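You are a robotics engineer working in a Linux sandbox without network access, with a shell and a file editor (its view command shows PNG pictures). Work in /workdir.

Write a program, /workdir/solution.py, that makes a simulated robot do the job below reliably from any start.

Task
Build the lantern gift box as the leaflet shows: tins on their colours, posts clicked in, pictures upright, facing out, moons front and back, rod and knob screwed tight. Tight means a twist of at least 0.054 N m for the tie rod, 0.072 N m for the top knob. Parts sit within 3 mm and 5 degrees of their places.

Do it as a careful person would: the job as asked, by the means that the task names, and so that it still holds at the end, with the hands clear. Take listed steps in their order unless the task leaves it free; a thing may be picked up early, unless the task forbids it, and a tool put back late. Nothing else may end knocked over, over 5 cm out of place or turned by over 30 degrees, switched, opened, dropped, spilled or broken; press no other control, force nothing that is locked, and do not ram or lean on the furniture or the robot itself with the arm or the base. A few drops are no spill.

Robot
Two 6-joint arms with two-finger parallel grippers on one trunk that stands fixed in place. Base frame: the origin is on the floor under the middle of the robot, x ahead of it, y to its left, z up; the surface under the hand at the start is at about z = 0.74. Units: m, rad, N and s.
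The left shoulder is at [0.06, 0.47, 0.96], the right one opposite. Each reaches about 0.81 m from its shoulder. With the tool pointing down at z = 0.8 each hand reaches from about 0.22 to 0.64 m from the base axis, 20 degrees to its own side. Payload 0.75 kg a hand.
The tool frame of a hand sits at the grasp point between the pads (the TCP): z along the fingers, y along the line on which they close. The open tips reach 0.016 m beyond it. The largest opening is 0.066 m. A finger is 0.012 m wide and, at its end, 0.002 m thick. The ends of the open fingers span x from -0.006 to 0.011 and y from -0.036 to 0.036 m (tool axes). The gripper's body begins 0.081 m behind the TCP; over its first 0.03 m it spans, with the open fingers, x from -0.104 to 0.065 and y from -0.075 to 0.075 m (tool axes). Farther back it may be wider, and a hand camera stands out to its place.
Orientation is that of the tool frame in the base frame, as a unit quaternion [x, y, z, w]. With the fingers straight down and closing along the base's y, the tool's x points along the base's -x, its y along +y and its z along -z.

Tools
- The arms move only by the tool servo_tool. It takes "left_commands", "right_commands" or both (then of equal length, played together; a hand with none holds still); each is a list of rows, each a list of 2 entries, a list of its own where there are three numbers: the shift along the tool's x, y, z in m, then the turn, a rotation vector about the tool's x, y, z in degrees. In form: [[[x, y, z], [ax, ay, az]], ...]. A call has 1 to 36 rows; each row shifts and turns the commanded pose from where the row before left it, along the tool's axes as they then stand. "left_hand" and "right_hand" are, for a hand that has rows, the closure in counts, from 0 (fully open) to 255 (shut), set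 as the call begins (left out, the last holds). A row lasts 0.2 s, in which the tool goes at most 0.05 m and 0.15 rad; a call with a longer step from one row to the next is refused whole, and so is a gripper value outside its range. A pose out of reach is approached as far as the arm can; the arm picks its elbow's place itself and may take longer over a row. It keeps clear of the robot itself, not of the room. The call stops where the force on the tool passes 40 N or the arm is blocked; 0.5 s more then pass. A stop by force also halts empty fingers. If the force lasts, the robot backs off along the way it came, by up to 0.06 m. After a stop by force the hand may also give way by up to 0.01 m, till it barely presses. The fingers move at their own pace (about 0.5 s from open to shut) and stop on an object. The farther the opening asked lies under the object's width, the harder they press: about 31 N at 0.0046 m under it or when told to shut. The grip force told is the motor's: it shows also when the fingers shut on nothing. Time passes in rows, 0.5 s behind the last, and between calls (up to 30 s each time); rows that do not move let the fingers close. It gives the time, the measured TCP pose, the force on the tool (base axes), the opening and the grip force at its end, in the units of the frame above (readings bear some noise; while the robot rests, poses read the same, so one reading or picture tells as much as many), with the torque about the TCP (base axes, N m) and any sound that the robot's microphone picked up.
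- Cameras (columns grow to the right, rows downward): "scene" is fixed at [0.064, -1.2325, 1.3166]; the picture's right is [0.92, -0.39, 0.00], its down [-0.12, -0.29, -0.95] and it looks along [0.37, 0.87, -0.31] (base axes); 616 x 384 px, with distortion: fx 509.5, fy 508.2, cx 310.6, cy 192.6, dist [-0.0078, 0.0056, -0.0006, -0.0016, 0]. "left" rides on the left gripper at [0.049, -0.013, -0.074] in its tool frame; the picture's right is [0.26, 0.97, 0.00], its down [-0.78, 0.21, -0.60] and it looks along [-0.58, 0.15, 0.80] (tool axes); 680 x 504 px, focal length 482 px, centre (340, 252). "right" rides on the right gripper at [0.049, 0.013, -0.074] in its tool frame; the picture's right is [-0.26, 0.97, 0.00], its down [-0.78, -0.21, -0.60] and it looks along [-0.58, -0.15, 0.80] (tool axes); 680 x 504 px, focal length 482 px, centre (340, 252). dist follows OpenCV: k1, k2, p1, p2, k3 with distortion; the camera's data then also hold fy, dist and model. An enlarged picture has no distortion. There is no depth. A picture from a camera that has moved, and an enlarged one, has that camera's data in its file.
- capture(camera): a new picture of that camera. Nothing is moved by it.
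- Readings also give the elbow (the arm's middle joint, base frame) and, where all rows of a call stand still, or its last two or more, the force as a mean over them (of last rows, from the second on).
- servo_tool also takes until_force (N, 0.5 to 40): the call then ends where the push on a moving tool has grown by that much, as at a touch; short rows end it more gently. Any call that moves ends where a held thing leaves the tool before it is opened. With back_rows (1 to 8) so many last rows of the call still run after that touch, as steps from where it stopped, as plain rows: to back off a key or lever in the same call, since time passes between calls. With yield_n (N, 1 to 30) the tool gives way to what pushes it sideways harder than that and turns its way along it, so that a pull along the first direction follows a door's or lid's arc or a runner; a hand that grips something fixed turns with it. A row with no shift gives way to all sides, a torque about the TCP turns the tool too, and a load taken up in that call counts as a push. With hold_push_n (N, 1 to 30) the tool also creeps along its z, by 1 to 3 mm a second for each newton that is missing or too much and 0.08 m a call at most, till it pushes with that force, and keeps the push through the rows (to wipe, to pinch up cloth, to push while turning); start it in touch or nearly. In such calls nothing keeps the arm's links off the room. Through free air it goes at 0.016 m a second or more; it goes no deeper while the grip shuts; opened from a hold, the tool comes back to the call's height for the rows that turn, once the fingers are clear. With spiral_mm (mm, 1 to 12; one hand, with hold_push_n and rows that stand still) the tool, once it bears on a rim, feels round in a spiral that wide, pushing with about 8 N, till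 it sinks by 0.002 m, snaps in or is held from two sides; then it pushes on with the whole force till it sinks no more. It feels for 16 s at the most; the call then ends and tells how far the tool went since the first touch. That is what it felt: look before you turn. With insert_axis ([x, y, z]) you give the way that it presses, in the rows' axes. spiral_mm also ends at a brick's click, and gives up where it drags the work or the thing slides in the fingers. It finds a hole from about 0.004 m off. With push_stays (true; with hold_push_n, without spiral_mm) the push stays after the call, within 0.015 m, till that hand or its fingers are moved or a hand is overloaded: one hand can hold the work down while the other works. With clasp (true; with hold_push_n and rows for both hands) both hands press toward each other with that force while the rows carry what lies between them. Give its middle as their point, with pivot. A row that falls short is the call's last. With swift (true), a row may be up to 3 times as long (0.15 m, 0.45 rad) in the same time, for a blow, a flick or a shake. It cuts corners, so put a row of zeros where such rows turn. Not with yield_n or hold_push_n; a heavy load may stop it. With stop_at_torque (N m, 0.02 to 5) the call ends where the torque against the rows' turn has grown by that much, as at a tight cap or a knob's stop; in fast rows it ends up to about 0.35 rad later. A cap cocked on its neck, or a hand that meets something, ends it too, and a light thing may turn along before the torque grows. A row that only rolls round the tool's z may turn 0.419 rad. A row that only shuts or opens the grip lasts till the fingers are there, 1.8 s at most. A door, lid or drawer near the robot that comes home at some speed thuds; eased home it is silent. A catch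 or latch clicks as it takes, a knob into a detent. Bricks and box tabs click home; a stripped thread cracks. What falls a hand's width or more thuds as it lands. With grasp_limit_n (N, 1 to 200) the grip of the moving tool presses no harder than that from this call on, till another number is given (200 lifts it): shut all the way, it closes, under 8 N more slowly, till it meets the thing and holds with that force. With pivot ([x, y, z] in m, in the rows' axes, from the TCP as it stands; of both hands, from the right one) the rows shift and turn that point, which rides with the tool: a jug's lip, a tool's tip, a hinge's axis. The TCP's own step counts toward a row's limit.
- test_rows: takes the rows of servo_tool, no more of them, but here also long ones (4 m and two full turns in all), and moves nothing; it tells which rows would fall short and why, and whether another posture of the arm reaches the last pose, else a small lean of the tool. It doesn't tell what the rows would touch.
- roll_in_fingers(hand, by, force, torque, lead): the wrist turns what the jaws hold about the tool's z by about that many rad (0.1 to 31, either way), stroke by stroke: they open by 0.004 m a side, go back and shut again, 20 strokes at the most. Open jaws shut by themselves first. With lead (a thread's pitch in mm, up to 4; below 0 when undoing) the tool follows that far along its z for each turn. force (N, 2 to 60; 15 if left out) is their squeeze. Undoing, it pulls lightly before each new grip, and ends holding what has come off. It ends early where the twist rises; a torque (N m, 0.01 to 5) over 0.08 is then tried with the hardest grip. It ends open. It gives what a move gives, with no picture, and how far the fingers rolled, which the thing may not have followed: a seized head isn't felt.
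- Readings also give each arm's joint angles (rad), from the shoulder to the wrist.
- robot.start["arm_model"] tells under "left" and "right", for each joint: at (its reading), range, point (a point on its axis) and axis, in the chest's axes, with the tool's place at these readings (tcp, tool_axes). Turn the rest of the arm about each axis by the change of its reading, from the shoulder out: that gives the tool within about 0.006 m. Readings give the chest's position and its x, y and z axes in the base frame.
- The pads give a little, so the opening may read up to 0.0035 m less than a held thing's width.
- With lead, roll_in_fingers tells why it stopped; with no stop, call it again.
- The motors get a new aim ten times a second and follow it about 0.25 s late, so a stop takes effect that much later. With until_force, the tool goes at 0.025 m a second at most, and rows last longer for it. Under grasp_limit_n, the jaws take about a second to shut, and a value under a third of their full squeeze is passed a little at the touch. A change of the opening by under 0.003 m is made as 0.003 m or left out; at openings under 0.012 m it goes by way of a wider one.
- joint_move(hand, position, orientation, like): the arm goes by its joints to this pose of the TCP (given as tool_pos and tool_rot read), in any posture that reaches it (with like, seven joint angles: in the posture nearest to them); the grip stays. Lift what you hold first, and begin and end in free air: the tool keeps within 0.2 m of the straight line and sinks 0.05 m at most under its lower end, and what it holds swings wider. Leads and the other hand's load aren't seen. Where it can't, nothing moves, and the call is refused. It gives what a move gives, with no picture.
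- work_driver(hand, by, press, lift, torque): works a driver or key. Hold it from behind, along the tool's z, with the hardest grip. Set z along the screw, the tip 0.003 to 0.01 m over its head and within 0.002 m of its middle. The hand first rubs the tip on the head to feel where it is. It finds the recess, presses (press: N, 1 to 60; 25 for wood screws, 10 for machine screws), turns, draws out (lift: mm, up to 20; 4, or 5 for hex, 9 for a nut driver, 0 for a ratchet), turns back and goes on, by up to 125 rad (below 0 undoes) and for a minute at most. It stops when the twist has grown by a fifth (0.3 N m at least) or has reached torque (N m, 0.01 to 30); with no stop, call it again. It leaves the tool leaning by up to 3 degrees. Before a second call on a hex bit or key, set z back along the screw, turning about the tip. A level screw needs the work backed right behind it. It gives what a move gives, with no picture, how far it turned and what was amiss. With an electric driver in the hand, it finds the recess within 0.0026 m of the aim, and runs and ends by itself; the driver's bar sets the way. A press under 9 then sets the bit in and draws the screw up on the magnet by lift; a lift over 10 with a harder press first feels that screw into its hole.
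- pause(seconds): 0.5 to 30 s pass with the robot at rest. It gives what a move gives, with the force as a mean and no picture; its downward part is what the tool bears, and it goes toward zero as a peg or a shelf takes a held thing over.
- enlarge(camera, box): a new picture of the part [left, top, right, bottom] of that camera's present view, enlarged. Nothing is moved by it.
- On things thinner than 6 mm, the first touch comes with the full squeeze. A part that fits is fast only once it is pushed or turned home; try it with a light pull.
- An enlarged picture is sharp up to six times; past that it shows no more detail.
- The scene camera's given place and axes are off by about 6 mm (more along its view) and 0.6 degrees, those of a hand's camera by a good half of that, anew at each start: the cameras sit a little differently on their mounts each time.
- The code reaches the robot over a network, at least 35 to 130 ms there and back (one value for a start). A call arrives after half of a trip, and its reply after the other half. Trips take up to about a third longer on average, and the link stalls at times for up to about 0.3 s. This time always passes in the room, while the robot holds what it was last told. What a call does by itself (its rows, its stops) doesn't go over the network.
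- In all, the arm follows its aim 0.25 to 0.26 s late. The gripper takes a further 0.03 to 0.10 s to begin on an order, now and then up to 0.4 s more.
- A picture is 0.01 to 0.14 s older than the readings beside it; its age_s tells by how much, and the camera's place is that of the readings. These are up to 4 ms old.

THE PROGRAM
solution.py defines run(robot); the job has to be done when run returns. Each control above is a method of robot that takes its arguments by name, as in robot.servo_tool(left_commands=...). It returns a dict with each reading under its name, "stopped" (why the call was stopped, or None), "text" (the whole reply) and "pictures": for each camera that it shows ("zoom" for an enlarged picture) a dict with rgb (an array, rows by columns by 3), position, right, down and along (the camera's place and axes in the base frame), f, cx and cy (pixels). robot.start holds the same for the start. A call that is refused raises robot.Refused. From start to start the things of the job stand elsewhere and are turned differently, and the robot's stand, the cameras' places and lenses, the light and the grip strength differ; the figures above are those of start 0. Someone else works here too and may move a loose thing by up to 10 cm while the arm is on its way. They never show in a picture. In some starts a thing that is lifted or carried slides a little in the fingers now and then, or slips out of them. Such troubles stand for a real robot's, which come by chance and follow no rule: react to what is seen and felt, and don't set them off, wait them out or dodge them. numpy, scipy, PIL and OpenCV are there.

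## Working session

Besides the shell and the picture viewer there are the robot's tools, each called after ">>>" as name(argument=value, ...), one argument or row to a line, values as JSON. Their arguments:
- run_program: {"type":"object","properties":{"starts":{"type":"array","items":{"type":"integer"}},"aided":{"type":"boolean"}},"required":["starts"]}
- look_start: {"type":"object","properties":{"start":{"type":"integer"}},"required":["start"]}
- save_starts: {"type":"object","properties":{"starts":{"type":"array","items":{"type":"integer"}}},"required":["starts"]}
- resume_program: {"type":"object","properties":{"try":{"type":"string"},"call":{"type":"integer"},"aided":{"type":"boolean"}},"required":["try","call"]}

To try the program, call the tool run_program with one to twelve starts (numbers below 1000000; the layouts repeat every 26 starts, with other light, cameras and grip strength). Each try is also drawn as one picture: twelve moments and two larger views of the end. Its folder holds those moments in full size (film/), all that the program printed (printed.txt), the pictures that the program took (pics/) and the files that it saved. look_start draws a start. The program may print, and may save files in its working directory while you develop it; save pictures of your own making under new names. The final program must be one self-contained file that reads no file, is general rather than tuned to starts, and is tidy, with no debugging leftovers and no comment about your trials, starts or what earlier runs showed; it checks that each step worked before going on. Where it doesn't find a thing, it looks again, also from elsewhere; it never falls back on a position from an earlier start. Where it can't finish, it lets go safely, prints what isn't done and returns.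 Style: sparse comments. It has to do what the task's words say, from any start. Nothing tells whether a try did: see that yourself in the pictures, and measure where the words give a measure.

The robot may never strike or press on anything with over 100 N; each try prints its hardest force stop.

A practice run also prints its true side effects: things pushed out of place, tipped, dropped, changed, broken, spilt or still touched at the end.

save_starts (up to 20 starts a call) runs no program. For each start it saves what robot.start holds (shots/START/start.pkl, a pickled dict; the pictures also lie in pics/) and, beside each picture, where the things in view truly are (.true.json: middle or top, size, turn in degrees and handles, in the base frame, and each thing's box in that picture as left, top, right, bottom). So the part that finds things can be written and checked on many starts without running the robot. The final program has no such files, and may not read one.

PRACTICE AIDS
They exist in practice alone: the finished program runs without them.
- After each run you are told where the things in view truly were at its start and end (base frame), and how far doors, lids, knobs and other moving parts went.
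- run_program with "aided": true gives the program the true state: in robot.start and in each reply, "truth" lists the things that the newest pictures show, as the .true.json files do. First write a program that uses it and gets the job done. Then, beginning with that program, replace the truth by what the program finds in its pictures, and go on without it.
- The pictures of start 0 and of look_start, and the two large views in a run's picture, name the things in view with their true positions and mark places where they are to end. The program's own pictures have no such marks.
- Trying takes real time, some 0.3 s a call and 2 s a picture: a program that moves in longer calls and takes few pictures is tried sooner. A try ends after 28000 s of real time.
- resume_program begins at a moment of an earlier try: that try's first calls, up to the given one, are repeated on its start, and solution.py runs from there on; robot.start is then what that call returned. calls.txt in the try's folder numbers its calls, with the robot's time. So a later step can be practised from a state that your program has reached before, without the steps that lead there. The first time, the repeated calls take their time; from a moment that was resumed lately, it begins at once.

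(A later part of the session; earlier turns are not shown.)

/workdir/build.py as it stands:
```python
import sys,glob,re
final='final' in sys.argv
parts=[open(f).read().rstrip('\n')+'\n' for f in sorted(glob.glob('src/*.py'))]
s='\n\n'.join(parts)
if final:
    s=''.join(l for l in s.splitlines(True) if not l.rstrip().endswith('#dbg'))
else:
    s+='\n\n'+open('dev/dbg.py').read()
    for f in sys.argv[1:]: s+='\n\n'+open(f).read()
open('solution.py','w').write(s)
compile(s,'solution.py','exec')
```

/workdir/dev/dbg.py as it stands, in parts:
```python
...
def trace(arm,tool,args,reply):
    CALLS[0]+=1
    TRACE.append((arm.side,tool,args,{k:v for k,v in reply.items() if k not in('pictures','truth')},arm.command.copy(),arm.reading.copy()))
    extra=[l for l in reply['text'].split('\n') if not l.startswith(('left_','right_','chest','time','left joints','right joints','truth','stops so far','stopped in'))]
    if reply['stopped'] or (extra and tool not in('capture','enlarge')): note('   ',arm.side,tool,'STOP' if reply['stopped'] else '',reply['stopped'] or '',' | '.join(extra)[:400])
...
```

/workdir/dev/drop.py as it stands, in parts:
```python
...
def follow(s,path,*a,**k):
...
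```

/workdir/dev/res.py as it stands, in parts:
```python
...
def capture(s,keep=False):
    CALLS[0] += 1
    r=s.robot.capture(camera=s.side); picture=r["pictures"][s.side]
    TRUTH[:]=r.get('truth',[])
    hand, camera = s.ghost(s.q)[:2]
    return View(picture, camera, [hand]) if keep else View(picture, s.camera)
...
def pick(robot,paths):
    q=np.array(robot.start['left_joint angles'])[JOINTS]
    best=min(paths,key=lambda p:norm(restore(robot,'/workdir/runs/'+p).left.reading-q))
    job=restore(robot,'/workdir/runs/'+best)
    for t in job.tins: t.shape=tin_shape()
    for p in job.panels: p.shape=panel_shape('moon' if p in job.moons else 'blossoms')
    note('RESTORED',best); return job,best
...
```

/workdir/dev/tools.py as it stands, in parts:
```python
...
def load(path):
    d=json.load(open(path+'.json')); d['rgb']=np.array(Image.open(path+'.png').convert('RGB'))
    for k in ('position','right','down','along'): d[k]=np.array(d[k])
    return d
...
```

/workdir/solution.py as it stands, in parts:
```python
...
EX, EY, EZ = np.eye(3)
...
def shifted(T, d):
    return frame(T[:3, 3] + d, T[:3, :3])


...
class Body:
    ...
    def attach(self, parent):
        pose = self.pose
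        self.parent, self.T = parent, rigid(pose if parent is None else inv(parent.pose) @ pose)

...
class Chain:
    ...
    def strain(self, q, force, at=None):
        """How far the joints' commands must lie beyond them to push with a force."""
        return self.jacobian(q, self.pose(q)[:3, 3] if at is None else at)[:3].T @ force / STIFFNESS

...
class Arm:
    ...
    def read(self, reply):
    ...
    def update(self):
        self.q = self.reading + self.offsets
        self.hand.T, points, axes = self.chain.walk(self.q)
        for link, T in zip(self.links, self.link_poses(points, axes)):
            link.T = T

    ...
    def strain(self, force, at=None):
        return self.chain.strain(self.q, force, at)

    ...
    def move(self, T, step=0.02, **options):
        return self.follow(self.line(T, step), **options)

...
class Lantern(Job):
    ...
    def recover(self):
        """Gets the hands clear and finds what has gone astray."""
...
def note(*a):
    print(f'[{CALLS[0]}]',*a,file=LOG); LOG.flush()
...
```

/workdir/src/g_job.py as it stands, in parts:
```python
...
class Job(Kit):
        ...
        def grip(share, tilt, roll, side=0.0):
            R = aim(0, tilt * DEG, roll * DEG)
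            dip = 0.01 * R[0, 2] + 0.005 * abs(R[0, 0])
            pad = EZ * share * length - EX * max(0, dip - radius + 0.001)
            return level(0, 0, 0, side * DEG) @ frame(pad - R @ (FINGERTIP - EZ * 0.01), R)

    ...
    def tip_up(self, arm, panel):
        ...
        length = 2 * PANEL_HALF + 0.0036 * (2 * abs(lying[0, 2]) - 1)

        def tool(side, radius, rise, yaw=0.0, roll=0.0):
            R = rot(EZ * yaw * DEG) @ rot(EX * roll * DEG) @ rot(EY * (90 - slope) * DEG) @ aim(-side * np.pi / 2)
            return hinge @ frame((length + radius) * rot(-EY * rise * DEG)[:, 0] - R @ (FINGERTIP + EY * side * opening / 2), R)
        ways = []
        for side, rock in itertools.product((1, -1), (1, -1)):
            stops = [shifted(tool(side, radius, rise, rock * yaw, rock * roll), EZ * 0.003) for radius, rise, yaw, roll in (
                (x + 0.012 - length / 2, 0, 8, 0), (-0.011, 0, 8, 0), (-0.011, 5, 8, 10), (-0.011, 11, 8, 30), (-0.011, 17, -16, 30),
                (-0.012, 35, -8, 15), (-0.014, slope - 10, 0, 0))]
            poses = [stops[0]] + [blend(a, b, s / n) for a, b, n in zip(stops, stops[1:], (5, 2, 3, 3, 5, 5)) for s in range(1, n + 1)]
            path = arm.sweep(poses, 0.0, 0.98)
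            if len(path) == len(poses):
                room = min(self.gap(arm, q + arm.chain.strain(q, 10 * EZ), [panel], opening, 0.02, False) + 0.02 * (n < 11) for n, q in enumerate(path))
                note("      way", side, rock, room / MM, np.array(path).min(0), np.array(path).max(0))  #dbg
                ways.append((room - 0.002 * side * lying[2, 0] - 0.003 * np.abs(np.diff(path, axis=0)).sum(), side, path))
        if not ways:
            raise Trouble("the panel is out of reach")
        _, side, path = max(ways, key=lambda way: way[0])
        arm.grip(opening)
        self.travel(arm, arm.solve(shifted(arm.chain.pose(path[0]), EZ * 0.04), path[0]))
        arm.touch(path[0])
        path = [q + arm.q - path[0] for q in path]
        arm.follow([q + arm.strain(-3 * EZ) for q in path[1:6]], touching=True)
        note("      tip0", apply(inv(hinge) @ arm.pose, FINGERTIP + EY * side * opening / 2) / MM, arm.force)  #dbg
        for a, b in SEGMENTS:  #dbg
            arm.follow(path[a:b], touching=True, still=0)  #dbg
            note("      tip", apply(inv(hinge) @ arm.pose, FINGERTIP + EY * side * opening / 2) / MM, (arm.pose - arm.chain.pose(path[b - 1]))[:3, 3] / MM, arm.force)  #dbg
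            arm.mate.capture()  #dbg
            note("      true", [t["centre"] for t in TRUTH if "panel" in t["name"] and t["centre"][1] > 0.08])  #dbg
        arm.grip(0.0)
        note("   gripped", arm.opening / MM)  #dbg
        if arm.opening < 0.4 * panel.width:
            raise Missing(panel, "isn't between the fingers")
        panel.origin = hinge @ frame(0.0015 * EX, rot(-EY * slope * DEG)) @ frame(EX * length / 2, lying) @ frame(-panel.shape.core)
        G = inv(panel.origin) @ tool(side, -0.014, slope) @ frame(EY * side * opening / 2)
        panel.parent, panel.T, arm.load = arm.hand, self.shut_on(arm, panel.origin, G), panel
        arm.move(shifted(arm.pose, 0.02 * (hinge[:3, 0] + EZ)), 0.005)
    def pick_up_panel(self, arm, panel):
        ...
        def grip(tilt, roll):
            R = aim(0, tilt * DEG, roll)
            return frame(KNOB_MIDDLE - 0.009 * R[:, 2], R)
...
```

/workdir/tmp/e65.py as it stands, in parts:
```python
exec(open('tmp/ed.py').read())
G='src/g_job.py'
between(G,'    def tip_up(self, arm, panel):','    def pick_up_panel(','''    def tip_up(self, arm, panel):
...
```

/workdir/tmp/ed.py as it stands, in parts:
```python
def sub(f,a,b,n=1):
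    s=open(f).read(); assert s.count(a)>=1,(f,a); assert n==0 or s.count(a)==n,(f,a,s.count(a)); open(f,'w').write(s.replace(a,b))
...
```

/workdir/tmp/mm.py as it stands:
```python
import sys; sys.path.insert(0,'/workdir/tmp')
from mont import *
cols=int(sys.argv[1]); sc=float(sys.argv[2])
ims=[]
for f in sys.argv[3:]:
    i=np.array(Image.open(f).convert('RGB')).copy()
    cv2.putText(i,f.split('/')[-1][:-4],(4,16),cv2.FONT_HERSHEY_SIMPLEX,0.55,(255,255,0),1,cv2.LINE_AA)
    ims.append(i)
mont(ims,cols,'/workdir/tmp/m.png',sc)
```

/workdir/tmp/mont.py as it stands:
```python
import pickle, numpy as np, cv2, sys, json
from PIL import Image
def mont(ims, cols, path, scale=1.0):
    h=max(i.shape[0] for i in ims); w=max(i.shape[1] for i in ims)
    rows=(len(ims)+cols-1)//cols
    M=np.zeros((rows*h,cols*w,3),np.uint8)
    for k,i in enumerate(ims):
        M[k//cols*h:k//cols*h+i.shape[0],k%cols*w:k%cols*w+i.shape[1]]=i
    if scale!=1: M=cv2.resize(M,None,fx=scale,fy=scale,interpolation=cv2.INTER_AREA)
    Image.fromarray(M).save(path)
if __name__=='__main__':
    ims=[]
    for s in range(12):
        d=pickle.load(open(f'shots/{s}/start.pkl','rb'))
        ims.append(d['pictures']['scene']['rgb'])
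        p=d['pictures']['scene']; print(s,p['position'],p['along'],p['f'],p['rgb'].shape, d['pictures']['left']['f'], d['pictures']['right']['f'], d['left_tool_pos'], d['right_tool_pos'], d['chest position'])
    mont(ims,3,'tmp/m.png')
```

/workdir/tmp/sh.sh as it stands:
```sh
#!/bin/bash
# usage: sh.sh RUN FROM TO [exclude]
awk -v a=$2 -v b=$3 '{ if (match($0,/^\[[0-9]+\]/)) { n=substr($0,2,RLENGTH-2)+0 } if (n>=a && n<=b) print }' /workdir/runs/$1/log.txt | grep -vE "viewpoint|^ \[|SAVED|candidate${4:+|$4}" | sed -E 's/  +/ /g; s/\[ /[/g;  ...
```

```bash
cd /workdir && python - <<'E'
import pickle
t=pickle.load(open('/workdir/runs/064_start121/trace.pkl','rb'))
for i,x in enumerate(t):
    if x[3]['stopped'] or (i+1<len(t) and t[i+1][3]['stopped']):
        print(i,x[0],{k:(v if 'commands' not in k else [[[round(a*1000,1) for a in r[0]],[round(a,2) for a in r[1]]] for r in v]) for k,v in x[2].items()}); print(x[3]['text'][:700]); print()
E
python tmp/mm.py 3 0.6 runs/064_start121/pics/{788_left,798_right,800_right,802_right,850_right,852_right,854_right,880_right,882_right,884_right}.png
```

```text
44 left {'left_commands': [[[0.0, 0.0, 0.0], [0.0, 0.0, 0.0]], [[0.0, 0.0, 0.0], [0.0, 0.0, 0.0]], [[0.0, 0.0, 0.0], [0.0, 0.0, 0.0]], [[0.0, 0.0, 0.0], [0.0, 0.0, 0.0]], [[0.0, 0.0, 0.0], [0.0, 0.0, 0.0]], [[0.0, 0.0, 0.0], [0.0, 0.0, 0.0]], [[0.0, 0.0, 0.0], [0.0, 0.0, 0.0]], [[0.0, 0.0, 0.0], [0.0, 0.0, 0.0]], [[0.0, 0.0, 0.0], [0.0, 0.0, 0.0]], [[0.0, 0.0, 0.0], [0.0, 0.0, 0.0]], [[0.0, 0.0, 0.0], [0.0, 0.0, 0.0]], [[0.0, 0.0, 0.0], [0.0, 0.0, 0.0]]], 'hold_push_n': 4}
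time: 1496.8
left_tool_pos: [0.2728, 0.2141, 0.7608]
left_tool_rot: [-0.074, 0.974, -0.213, 0.011]
left_wrist_force: [-2.0, 1.6, 4.8]
left_mean force: [-1.54, 2.11, 5.52]
left_torque: [0.09, 0.04, 0.04]
left_opening: 0.0295
left_grasp_force: 0.0
left_joint angles: [0.709, 0.347, 0.0, 2.424, 1.421, 0.288, -0.51]
left_elbow: [0.1801, 0.367, 1.2221]
right_tool_pos: [0.3242, -0.0516, 0.9609]
right_tool_rot: [0.87, -0.493, -0.008, -0.014]
right_wrist_force: [-3.1, -4.6, -1.0]
right_mean force: [-3.11, -4.76, -0.8]
right_torque: [0.02, -0.02, -0.07]
right_opening: 0.0659
right_grasp_force: 0.0
right_joint angles: [1.0, 0.482, 0.0, 1.215, 0.017, 1.417, -1.114]
right_elbow: [0.1641, -0.3081, 1.198]


45 left {'left_commands': [[[-0.9, -5.7, 2.8], [-0.06, -0.28, 0.44]], [[0.6, -3.3, 1.6], [-0.03, -0.01, 0.01]], [[0.6, -3.3, 1.6], [-0.03, -0.01, 0.01]], [[0.6, -3.3, 1.6], [-0.03, -0.01, 0.01]], [[0.6, -3.3, 1.6], [-0.03, -0.01, 0.01]], [[0.0, 0.0, 0.0], [0.0, 0.0, 0.0]]]}
time: 1498.4
left_tool_pos: [0.2743, 0.2113, 0.7611]
left_tool_rot: [-0.078, 0.974, -0.21, 0.013]
left_wrist_force: [0.8, -0.8, 1.7]
left_torque: [0.07, -0.06, 0.03]
left_opening: 0.0299
left_grasp_force: 0.2
left_joint angles: [0.719, 0.347, 0.0, 2.416, 1.396, 0.276, -0.466]
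left_elbow: [0.1789, 0.3661, 1.222]
right_tool_pos: [0.3244, -0.051, 0.9611]
right_tool_rot: [0.87, -0.493, -0.007, -0.015]
right_wrist_force: [1.6, 2.7, -0.3]
right_torque: [-0.06, 0.02, -0.01]
right_opening: 0.0659
right_grasp_force: 0.0
right_joint angles: [1.0, 0.482, 0.0, 1.215, 0.017, 1.415, -1.114]
right_elbow: [0.1641, -0.3081, 1.198]
left joints allow a turn about the tool's z of: [2.618, -2.094]
chest position
```

View /workdir/tmp/m.png

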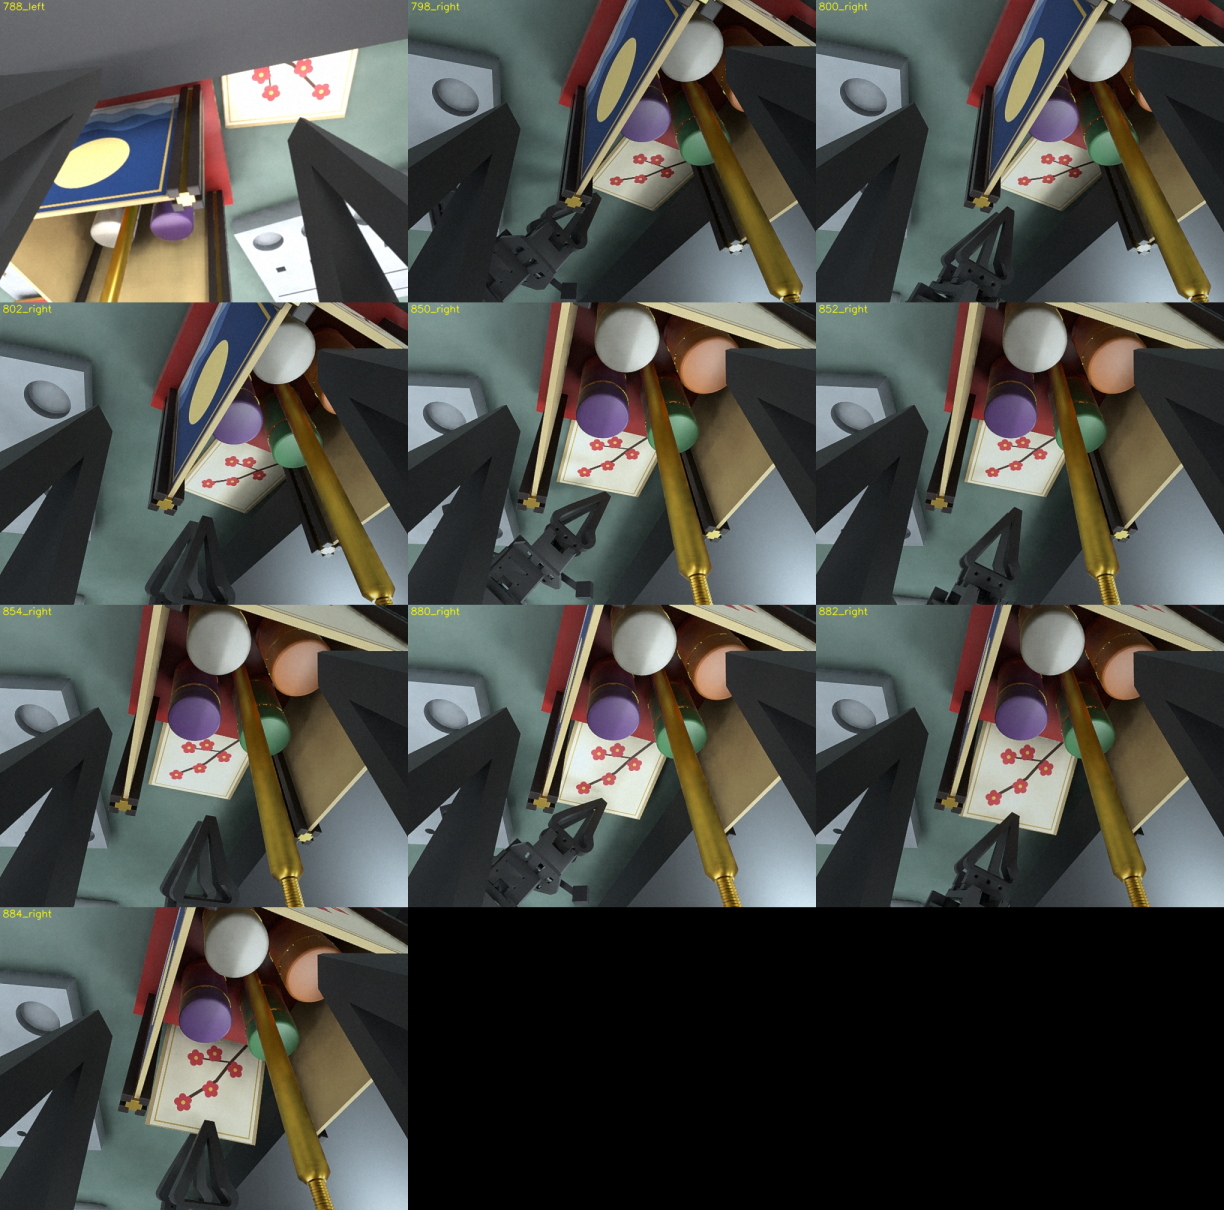

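```bash
cd /workdir && python - <<'E'
exec(open('tmp/ed.py').read())
p='src/g_job.py'
sub(p,'''                (x + 0.012 - length / 2, 0, 8, 0), (-0.011, 0, 8, 0), (-0.011, 5, 8, 10), (-0.011, 11, 8, 30), (-0.011, 17, -16, 30),
                (-0.012, 35, -8, 15), (-0.014, slope - 10, 0, 0))]''','''                (x + 0.008 - length / 2, 0, 8, 0), (-V["push"], 0, 8, 0), (-V["hold"], 5, 8, 10), (-V["hold"], 11, 8, 30), (-V["hold"], 17, -16, 30),
                (-0.014, 35, -8, 15), (-0.016, slope - 10, 0, 0))]''',1)
sub(p,'''arm.follow([q + arm.strain(-3 * EZ) for q in path[1:6]], touching=True)''','''arm.follow([q + arm.strain(-V["down"] * EZ) for q in path[1:6]], touching=True)''',1)
sub(p,'''            arm.mate.capture()  #dbg
''','''            arm.mate.capture() if b == SEGMENTS[0][1] or 1 else 0  #dbg
''',1)
E
cat > dev/e19.py <<'E'
SEGMENTS=[(6,8),(8,11),(11,14),(14,24)]
V={}
@guarded
def run(robot):
    job,p=pick(robot,['064_start121/found807.pkl'])
    panel=[p for p in job.panels if p.parent is None][0]; arm=job.left
    job.astray=[]; job.stray=0
    for n in range(9):
        V.update([dict(push=.011,hold=.011,down=0),dict(push=.009,hold=.015,down=0),dict(push=.009,hold=.015,down=1.5)][n%3])
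        note('VARIANT',V)
        try:
            job.pick_up_panel(arm,panel); note('OUTCOME ok')
            arm.move(shifted(arm.pose,-0.015*(EY+EZ)),0.005)
            arm.load=None; panel.attach(None); arm.grip(0.066); arm.move(shifted(arm.pose,np.array([0,0.05,0.03])))
        except Trouble as t:
            note('OUTCOME',t)
        job.astray=[panel]; job.recover()
E
grep -n "SAVED" runs/064_start121/log.txt; python build.py dev/aided.py dev/res.py dev/drop.py dev/e19.py && python -c "import ast;ast.parse(open('solution.py').read());print('ok')"; grep -n "807\|808" runs/064_start121/calls.txt | head; sed -n '/def find_part/,/^$/p;/def find_loose/,/^$/p' src/f_find.py
```

```text
39:[756] SAVED found756 real 149
106:[807] SAVED found807 real 206
126:[828] SAVED fail16 real 228
ok
807:807 1534.3 s capture
808:808 1545.6 s servo_tool
    def find_part(self, part):
        """Looks for a part in its place on the base, and then all over the table."""
        arm = self.left if part.slot is not None else self.right
        arm.grip(0.066)
        if part.goal is not None and norm((self.base.pose @ part.goal)[:2, 3] - part.place[:2]) < 0.04:
            part.parent, part.T = self.base, part.goal
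            for turn in (-30, 30):
                self.glance(arm, part, turn)
                if self.seated(arm, part):
                    return
        if part.slot is not None:
            self.relocate(self.rack)
            self.find_loose(part)
        elif part is self.knob:
            self.find_knob()
        else:
            self.find_roofs([part])

    def find_loose(self, part):
        """Looks for something from the rack around where it was last, and then farther and farther away."""
        part.attach(None)
        last = part.T
        nearest = part.middle[:2]
        for point in [nearest] + sorted(NOOKS, key=lambda nook: norm(nook - nearest)):
            for spread_out in (30, 50):
                arm, patch = self.left if point[1] > -0.08 else self.right, np.array(square(0.04, TABLE + 0.04, *point))
                self.rest(arm.mate)
                views = [self.look(arm, patch, arm.heading(patch.mean(0)) + side * (spread_out + np.array([0, -15, 15, -30])),
                                   (0.3, 0.35, 0.26), (0, -15, 10, 20), [part], True) for side in (-1, 1)]
                found, point = self.study(views, part, last)
                if found:
                    return
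                if point is None:
                    break
        raise Trouble(f"the {part.name} is nowhere to be seen")
```

```bash
cd /workdir && sed -i "s#064_start121/found807.pkl#063_start121/found727.pkl#" dev/e19.py && python build.py dev/aided.py dev/res.py dev/drop.py dev/e19.py && python -c "import ast;ast.parse(open('solution.py').read());print('ok')"; W=200 bash tmp/sh.sh 063_start121 715 728 | tail -8
```

```text
ok
[727] study panel [2.8, 3.6, -0.8, -0.2] (226, 0.70) [283.62 145.32 740.1 ] [-0.99 0.1 0.14] -17.7
[727] study panel [2.0, 2.0, -1.2, -1.6] (160, 0.45) [274.43 151.1 762.08] [-0.98 0.03 0.21] 2.8
[727] study panel [-1.6] (91, 0.13) [287.53 134.54 742.07] [0.98 -0.2 -0.08] -8.6
[727] study panel [-1.8] (87, 0.12) [274.42 150.51 741.02] [0.73 0.68 -0.06] -9.3
[727] study panel [11.4] (623, 0.88) [282.23 145.97 740.93] [0.03 1. -0. ] -1.1
[727] study panel [5.3, 11.1, 5.1, -0.5, -0.2, 5.1, 3.2, 5.0] (623, 0.88) [282.23 145.97 740.94] [0.03 1. -0. ] -1.1
[727] blobs [(0.76, array([281.89, 144.19, 752.68])), (0.69, array([271.26, 144.49, 770.14]))] 623 0.88
[727] TRUTH (True, None) blossom panel [0.28, 0.14, 0.74] -2.0 err [1.23 0.97 -0.06] axis [0.03 1. -0. ] None
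```

```bash
cd /workdir && sed -i "s#job.astray=\[\]; job.stray=0#job.astray=[panel]; job.stray=0; job.recover()#" dev/e19.py && python build.py dev/aided.py dev/res.py dev/drop.py dev/e19.py && python -c "import ast;ast.parse(open('solution.py').read());print('ok')"
```

```text
ok
```

>>> resume_program(
  try="063_start121",
  call=727,
  aided=true,
)

```text
start 121: the program ran to its end; ended at 2547 s after 426 calls; force stops 0; side effects: none; picture: runs/065_start121/film.png
truly, at the start (base frame, m): lantern base middle [0.527, -0.011, 0.76], turned -103.0 degrees; tea tin middle [0.446, 0.222, 0.799], turned -92.0 degrees; tea tin middle [0.451, 0.358, 0.799], turned -92.0 degrees; tea tin middle [0.443, 0.154, 0.799], turned -92.0 degrees; tea tin middle [0.448, 0.29, 0.799], turned -92.0 degrees; moon panel middle [0.605, 0.318, 0.815], turned -92.0 degrees; blossom panel middle [0.599, 0.182, 0.815], turned -92.0 degrees; moon panel middle [0.667, 0.315, 0.815], turned -92.0 degrees; blossom panel middle [0.662, 0.179, 0.815], turned -92.0 degrees; large roof middle [0.64, -0.245, 0.775], turned -90.0 degrees; small roof middle [0.424, -0.194, 0.766], turned 87.0 degrees; corner post middle [0.524, 0.305, 0.825], turned -92.0 degrees; corner post middle [0.522, 0.253, 0.825], turned -92.0 degrees; corner post middle [0.52, 0.201, 0.825], turned -92.0 degrees; corner post middle [0.518, 0.149, 0.825], turned -92.0 degrees; tie rod middle [0.526, 0.357, 0.852], turned -92.0 degrees
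truly, at the end (base frame, m): lantern base middle [0.28, -0.028, 0.76], turned -90.0 degrees; tea tin middle [0.251, 0.002, 0.8], turned -90.0 degrees; tea tin middle [0.251, -0.056, 0.8], turned -93.0 degrees; tea tin middle [0.309, -0.056, 0.8], turned -135.0 degrees; tea tin middle [0.309, 0.002, 0.8], turned -89.0 degrees; moon panel middle [0.345, -0.027, 0.836], turned 90.0 degrees; blossom panel middle [0.279, -0.093, 0.836], turned 0.0 degrees; moon panel middle [0.214, -0.027, 0.836], turned -91.0 degrees; blossom panel middle [0.28, 0.128, 0.741], turned -3.0 degrees; large roof middle [0.64, -0.245, 0.775], turned -90.0 degrees; small roof middle [0.424, -0.194, 0.766], turned 87.0 degrees; corner post middle [0.213, -0.093, 0.83], turned 89.0 degrees; corner post middle [0.345, -0.094, 0.83], turned 89.0 degrees; corner post middle [0.214, 0.039, 0.83], turned -91.0 degrees; corner post middle [0.346, 0.038, 0.83], turned -91.0 degrees; tie rod middle [0.28, -0.028, 0.879], turned -76.0 degrees
```

```bash
cd /workdir; W=170 bash tmp/sh.sh 065_start121 727 1200 "study|blobs|settle|seated|sight|way "
```

```text
[727] RESTORED 063_start121/found727.pkl
[740] TRUTH (True, None) blossom panel [0.22, 0.15, 0.74] -5.0 err [0.98 1.67 0.22] axis [0.1 1. -0. ] None
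[740] VARIANT {'push': 0.01, 'hold': 0.01, 'down': 0}
[740] hold left [-3.3 0. 14.1] [0. 0. -1.] 6 6
[745] touched [1.26 -1.23 0.14] [0.23 -0.29 6.1 ]
[746] wiped [-3.35 -5.09 0.56] [-5.66 3.16 7.64]
[751] TRUTH (True, None) blossom panel [0.27, 0.16, 0.74] -6.0 err [0.85 1.45 -0.02] axis [0.09 1. 0.01] None
[751] hold left [63.9 3.71 14.1 ] [0. 0. -1.] 10 10
[756] touched [0.71 0.78 -1.3 ] [0.54 -0.2 5.46]
[757] wiped [2.62 -1.4 -1.21] [2.52 -3.62 -0.41]
[762] TRUTH (True, None) blossom panel [0.26, 0.14, 0.74] -1.0 err [1.2 1.07 0.08] axis [0.02 1. 0.02] None
[768] touched [-3.3 -1.73 0. ] [-2.31 3.61 5.44]
[769] tip0 [123.46 -3.17 3.24] [-6.4 18.2 12.6]
[770] tip [117.35 -0.82 12.61] [4.04 1.59 -0.28] [-3.3 8.9 2.5]
[771] true [[0.26, 0.13, 0.74]]
[772] tip [114.78 -0.54 27.63] [3.97 -0.45 3.5 ] [-4.6 8.8 3. ]
[773] true [[0.26, 0.13, 0.75]]
[774] tip [107.13 0.95 40.15] [1.35 -5.47 4.12] [-5. 3.6 1.6]
[775] true [[0.26, 0.13, 0.76]]
[776] tip [61.37 3.48 94.8 ] [-1.15 -1.75 0. ] [5. -4.7 -2.9]
[777] true [[0.26, 0.11, 0.79]]
[778] gripped 2.2
[779] OUTCOME ok
[796] TRUTH (True, None) blossom panel [0.26, 0.14, 0.74] -4.0 err [0.81 1.83 1.3 ] axis [0.08 1. 0.01] None
[796] VARIANT {'push': 0.00, 'hold': 0.01, 'down': 0}
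[802] touched [1.24 -0.53 0.28] [-3.12 3.6 5.13]
[803] tip0 [115.77 -6.2 5.7 ] [-3.8 5.9 4.5]
[804] tip [107.83 -3.13 15.38] [1.58 -4.58 2.55] [-4.7 1.9 1.9]
[805] true [[0.26, 0.13, 0.74]]
[806] tip [104.26 -3.91 30.02] [2.51 -7.28 6.25] [-4.3 3.1 1.9]
[807] true [[0.26, 0.13, 0.74]]
[808] tip [101.9 -2.12 41.99] [0.34 -6.97 6.73] [-4.7 3.2 1.2]
[809] true [[0.26, 0.13, 0.74]]
[810] tip [62.42 -0.85 94.84] [-1.07 -1.37 -0.58] [4.9 -4.5 -3.1]
[811] true [[0.26, 0.13, 0.74]]
[812] gripped 0.0
[812] OUTCOME the panel isn't between the fingers
[827] TRUTH (True, None) blossom panel [0.26, 0.13, 0.74] -4.0 err [0.89 1.62 0.3 ] axis [0.08 1. 0. ] None
[827] VARIANT {'push': 0.00, 'hold': 0.01, 'down': 1.5}
[833] touched [-0.4 0.7 -0.14] [-2.57 2.9 4.9 ]
[834] tip0 [118.76 -2.84 3.66] [-2.3 5.8 1.8]
[835] tip [110.51 -2.3 15.14] [2.37 -4.94 3.15] [-3.4 2.9 1.3]
[836] true [[0.26, 0.13, 0.74]]
[837] tip [109.26 -1.3 29.28] [1.82 -7.34 6.75] [-4.8 2.6 2.4]
[838] true [[0.26, 0.13, 0.74]]
[839] tip [106.36 -2.3 40.84] [0.46 -8.95 6.85] [-3.9 2.9 1.3]
[840] true [[0.26, 0.13, 0.74]]
[841] tip [66.1 -2.42 93.44] [-0.09 -1.59 -0.7 ] [4.1 -3.4 -2.4]
[842] true [[0.26, 0.13, 0.74]]
[843] gripped 0.0
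[843] OUTCOME the panel isn't between the fingers
[858] TRUTH (False, array([0.27, 0.14])) moon panel [0.34, -0.01, 0.83] 89.0 err [-63.77 78.55 0.83] axis [-0. -0. 1.] None
[862] TRUTH (False, array([0.27, 0.14])) moon panel [0.34, -0.01, 0.83] 89.0 err [-63.77 78.55 0.83] axis [-0. -0. 1.] None
[866] TRUTH (True, None) blossom panel [0.26, 0.13, 0.74] -1.0 err [-6.34 7.45 9.06] axis [1. -0.02 -0.01] None
[866] VARIANT {'push': 0.01, 'hold': 0.01, 'down': 0}
[866] hold left [1.65 -2.86 14.1 ] [0. 0. -1.] 4 4
[872] touched [0.63 0.94 -8.66] [0.25 -0.17 4.56]
[873] wiped [-0.24 -11.44 -8.07] [-0.75 -6.25 8.39]
[878] TRUTH (True, None) blossom panel [0.27, 0.16, 0.74] 0.0 err [0.83 0.3 -0.29] axis [0. 1. 0.01] None
[878] hold left [63.9 -0.79 14.1 ] [0. 0. -1.] 11 11
[885] touched [0.24 0.96 -1.49] [-0.21 -0.27 5.41]
[886] wiped [2.19 -0.29 -1.52] [2.26 -3.72 1.29]
[891] TRUTH (True, None) blossom panel [0.27, 0.14, 0.74] -1.0 err [0.58 0.39 0.41] axis [0.01 1. 0.01] None
[897] touched [2.71 -1.08 -0.01] [-3.41 4.14 5.6 ]
[898] tip0 [113.47 -6.87 5.96] [-3.5 3.9 3.5]
[899] tip [111.89 -5.75 16.01] [2.14 -6.25 4.04] [-4.3 3.1 2.1]
[900] true [[0.28, 0.13, 0.74]]
[901] tip [109.28 -5.52 29.32] [2.7 -11.36 7.92] [-5.5 2. 2.3]
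[902] true [[0.28, 0.13, 0.74]]
[903] tip [106.32 -4.74 41.71] [-1.06 -12.61 8.63] [-4.2 3.3 2.4]
[904] true [[0.28, 0.13, 0.74]]
[905] tip [62.34 -3.47 95.46] [-2.98 -2.43 0.06] [4.1 -4.4 -2.4]
[906] true [[0.28, 0.13, 0.74]]
[907] gripped 0.0
[907] OUTCOME the panel isn't between the fingers
[922] TRUTH (True, None) blossom panel [0.28, 0.13, 0.74] -1.0 err [-3.91 5.82 2.58] axis [1. -0.02 0. ] None
[922] VARIANT {'push': 0.00, 'hold': 0.01, 'down': 0}
[929] touched [-1.42 0.52 -0.32] [-2.22 3.38 4.9 ]
[930] tip0 [118.14 -2.12 2.98] [-7.2 14.8 10.5]
[931] tip [109.85 -1.74 10.43] [3.09 1.78 -0.85] [-4.9 9.5 2.6]
[932] true [[0.27, 0.12, 0.74]]
[933] tip [105.69 -0.93 25.23] [2.66 -3.54 4.41] [-4.8 8.9 3.3]
[934] true [[0.27, 0.12, 0.75]]
[935] tip [97.33 -0.33 38.25] [-0.53 -10.36 6.87] [-4.3 3.8 2.9]
[936] true [[0.27, 0.12, 0.76]]
[937] tip [61.2 -0.28 88.13] [-1.01 -1.47 -0.05] [4.6 -4.2 -2.9]
[938] true [[0.27, 0.10, 0.78]]
[939] gripped 2.9
[940] OUTCOME ok
[953] TRUTH (True, None) blossom panel [0.27, 0.13, 0.74] -1.0 err [-3.08 4.69 1.97] axis [1. -0.02 0. ] None
[953] VARIANT {'push': 0.00, 'hold': 0.01, 'down': 1.5}
[959] touched [0.49 1.01 -0.33] [-1.99 2.2 5.07]
[960] tip0 [112.12 -3.36 3.93] [-2.4 3.7 2.3]
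[961] tip [103.1 -2.08 14.88] [1.31 -4.05 3.47] [-4.4 2.7 1.6]
[962] true [[0.27, 0.12, 0.74]]
[963] tip [96.54 -1.53 29.6 ] [1.02 -10.2 8.24] [-4.7 1.3 2.3]
[964] true [[0.27, 0.12, 0.74]]
[965] tip [93.38 -0.55 39.52] [-1.03 -11.19 7.5 ] [-5.3 3.7 2.1]
[966] true [[0.27, 0.12, 0.74]]
[967] tip [60.01 -1.29 88.02] [-0.77 -1.7 -0.51] [3.9 -5.2 -2.3]
[968] true [[0.27, 0.12, 0.74]]
[969] gripped 0.0
[969] OUTCOME the panel isn't between the fingers
[980] TRUTH (False, array([0.27, 0.13])) blossom panel [0.27, 0.12, 0.74] 0.0 err [-3.08 15.69 1.97] axis [1. -0.02 0. ] None
[984] TRUTH (False, array([0.28, 0.12])) blossom panel [0.27, 0.12, 0.74] 0.0 err [-3.08 15.69 1.97] axis [1. -0.02 0. ] None
[988] TRUTH (True, None) blossom panel [0.27, 0.12, 0.74] 0.0 err [-4.32 12.84 17.43] axis [0.98 -0. -0.19] None
[988] VARIANT {'push': 0.01, 'hold': 0.01, 'down': 0}
[988] hold left [-2.86 1.65 14.1 ] [0. 0. -1.] 5 5
[996] touched [2.05 -2.93 -8.73] [0.35 0.26 1.32]
[997] wiped [3.51 -12.06 -16.28] [1.34 -5.68 3.22]
[1002] TRUTH (False, array([0.27, 0.15])) blossom panel [0.27, 0.13, 0.74] 0.0 err [-7.51 39.98 19.43] axis [0.98 -0. -0.19] None
[1006] TRUTH (True, None) blossom panel [0.27, 0.13, 0.74] 0.0 err [-3.35 4.21 2.07] axis [-1. 0. -0.] None
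[1013] touched [3.01 -3.8 0.06] [-3.53 4.09 5.34]
[1014] tip0 [108.76 -6.51 2.88] [-5.8 12. 8.5]
[1015] tip [107.1 -7.03 11.85] [4.09 0.88 -0.52] [-4.6 11. 2.7]
[1016] true [[0.27, 0.12, 0.74]]
[1017] tip [100.92 -6.19 27.24] [3.14 -4.55 3.99] [-5.9 9.5 3.4]
[1018] true [[0.27, 0.12, 0.75]]
[1019] tip [89.72 -3.32 40.52] [0.25 -13.14 6.55] [-4.6 3.6 3. ]
[1020] true [[0.27, 0.11, 0.76]]
[1021] tip [52.44 -3.61 89.26] [0.87 -4.46 -0.1 ] [4. -3.1 -3. ]
[1022] true [[0.27, 0.09, 0.79]]
[1023] gripped 2.2
[1024] OUTCOME ok
[1037] TRUTH (True, None) blossom panel [0.27, 0.13, 0.74] 0.0 err [-2.62 8.05 14.5 ] axis [0.98 -0.03 -0.2 ] None
[1037] VARIANT {'push': 0.00, 'hold': 0.01, 'down': 0}
[1037] hold left [-2.86 1.65 14.1 ] [0. 0. -1.] 5 5
[1045] touched [0.07 0.4 -14.06] [1.02 -0.64 2.5 ]
[1046] wiped [2.78 -13.15 -13.57] [1.84 -7.45 7.47]
[1051] TRUTH (True, None) blossom panel [0.27, 0.16, 0.74] 0.0 err [0.77 1.06 -0.76] axis [0. 1. 0.01] None
[1051] hold left [63.9 -0.92 14.1 ] [0. 0. -1.] 11 11
[1056] touched [0.77 1.12 -1.64] [1. -0.08 5.2 ]
[1057] wiped [1.03 -2.49 -1.15] [1.56 -4.37 1.15]
[1062] TRUTH (False, array([0.27, 0.15])) blossom panel [0.27, 0.13, 0.74] -1.0 err [2.48 6.96 -0.76] axis [0.02 1. 0.01] None
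[1066] TRUTH (False, array([0.28, 0.14])) blossom panel [0.27, 0.13, 0.74] -1.0 err [2.48 6.96 -0.76] axis [0.02 1. 0.01] None
[1070] TRUTH (True, None) blossom panel [0.27, 0.13, 0.74] -1.0 err [-5.65 6.91 8.14] axis [-1. 0.02 0.01] None
[1070] hold left [-2.86 1.65 14.1 ] [0. 0. -1.] 4 4
[1075] touched [0.45 0.24 -7.94] [0.17 -0.14 4.29]
[1076] wiped [0.78 -12.66 -7.43] [-0.57 -6.11 8.88]
[1081] TRUTH (True, None) blossom panel [0.27, 0.16, 0.74] -1.0 err [0.95 1.32 0.58] axis [0.01 1. 0.01] None
[1081] hold left [63.9 -0.48 14.1 ] [0. 0. -1.] 11 11
[1086] touched [1.1 -0.33 -1.42] [0.48 0.03 5.63]
[1087] wiped [2.9 -9.39 1.46] [0.66 -5.33 8.75]
[1092] TRUTH (True, None) blossom panel [0.27, 0.15, 0.74] -2.0 err [0.6 0.46 -0.13] axis [0.03 1. 0.01] None
[1098] touched [-0.5 1. -0.24] [-3.16 3.76 5.62]
[1099] tip0 [118.26 -5.03 5.89] [-4. 4.7 3.3]
[1100] tip [107.96 -4.24 16.46] [4.02 -6.56 4.56] [-5.3 2.9 1.7]
[1101] true [[0.27, 0.13, 0.74]]
[1102] tip [101.32 -3.12 30.02] [3.38 -13.18 7.86] [-4.6 1.9 2.7]
[1103] true [[0.27, 0.13, 0.74]]
[1104] tip [97.16 -1.87 41.2 ] [0.35 -14.93 7.85] [-5.7 3.2 1.8]
[1105] true [[0.27, 0.13, 0.74]]
[1106] tip [60.94 -2.52 96.27] [0.5 -4.59 1.86] [5.1 -4.5 -3.4]
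[1107] true [[0.27, 0.13, 0.74]]
[1108] gripped 0.0
[1108] OUTCOME the panel isn't between the fingers
[1115] VARIANT {'push': 0.00, 'hold': 0.01, 'down': 1.5}
[1115] hold left [0. 4.19 13.86] [-0. -0.5 -0.87] 11 11
[1121] touched [1.97 -3.72 -12.28] [-1.84 2.55 2.8 ]
[1122] wiped [5.27 -30.05 -37.7 ] [2.41 -3.34 -2.14]
[1127] TRUTH (True, None) blossom panel [0.27, 0.13, 0.74] -3.0 err [2.6 2.52 -0.75] axis [0.05 1. 0.01] None
[1136] touched [-0.01 -6.04 1.69] [-1.78 2.49 2.19]
[1137] tip0 [109.76 -3.51 5.78] [-3.2 4.2 2.7]
[1138] tip [97.28 -3.34 17.85] [2.94 -8.82 3.64] [-4.9 2.1 2.4]
[1139] true [[0.28, 0.12, 0.74]]
[1140] tip [90.12 -2.74 32.1 ] [2.28 -14.49 6.87] [-5.6 2.8 1.9]
[1141] true [[0.28, 0.12, 0.74]]
[1142] tip [84.75 1.28 43.28] [-1.11 -16.59 6.82] [-5.1 4. 2.8]
[1143] true [[0.28, 0.12, 0.74]]
[1144] tip [49.96 1.64 99.9 ] [-0.35 -7.15 2.72] [4. -4.5 -3.1]
[1145] true [[0.28, 0.12, 0.74]]
[1146] gripped 0.0
[1146] OUTCOME the panel isn't between the fingers
[1153] END real 789 [317. 0.] cpu 434
```

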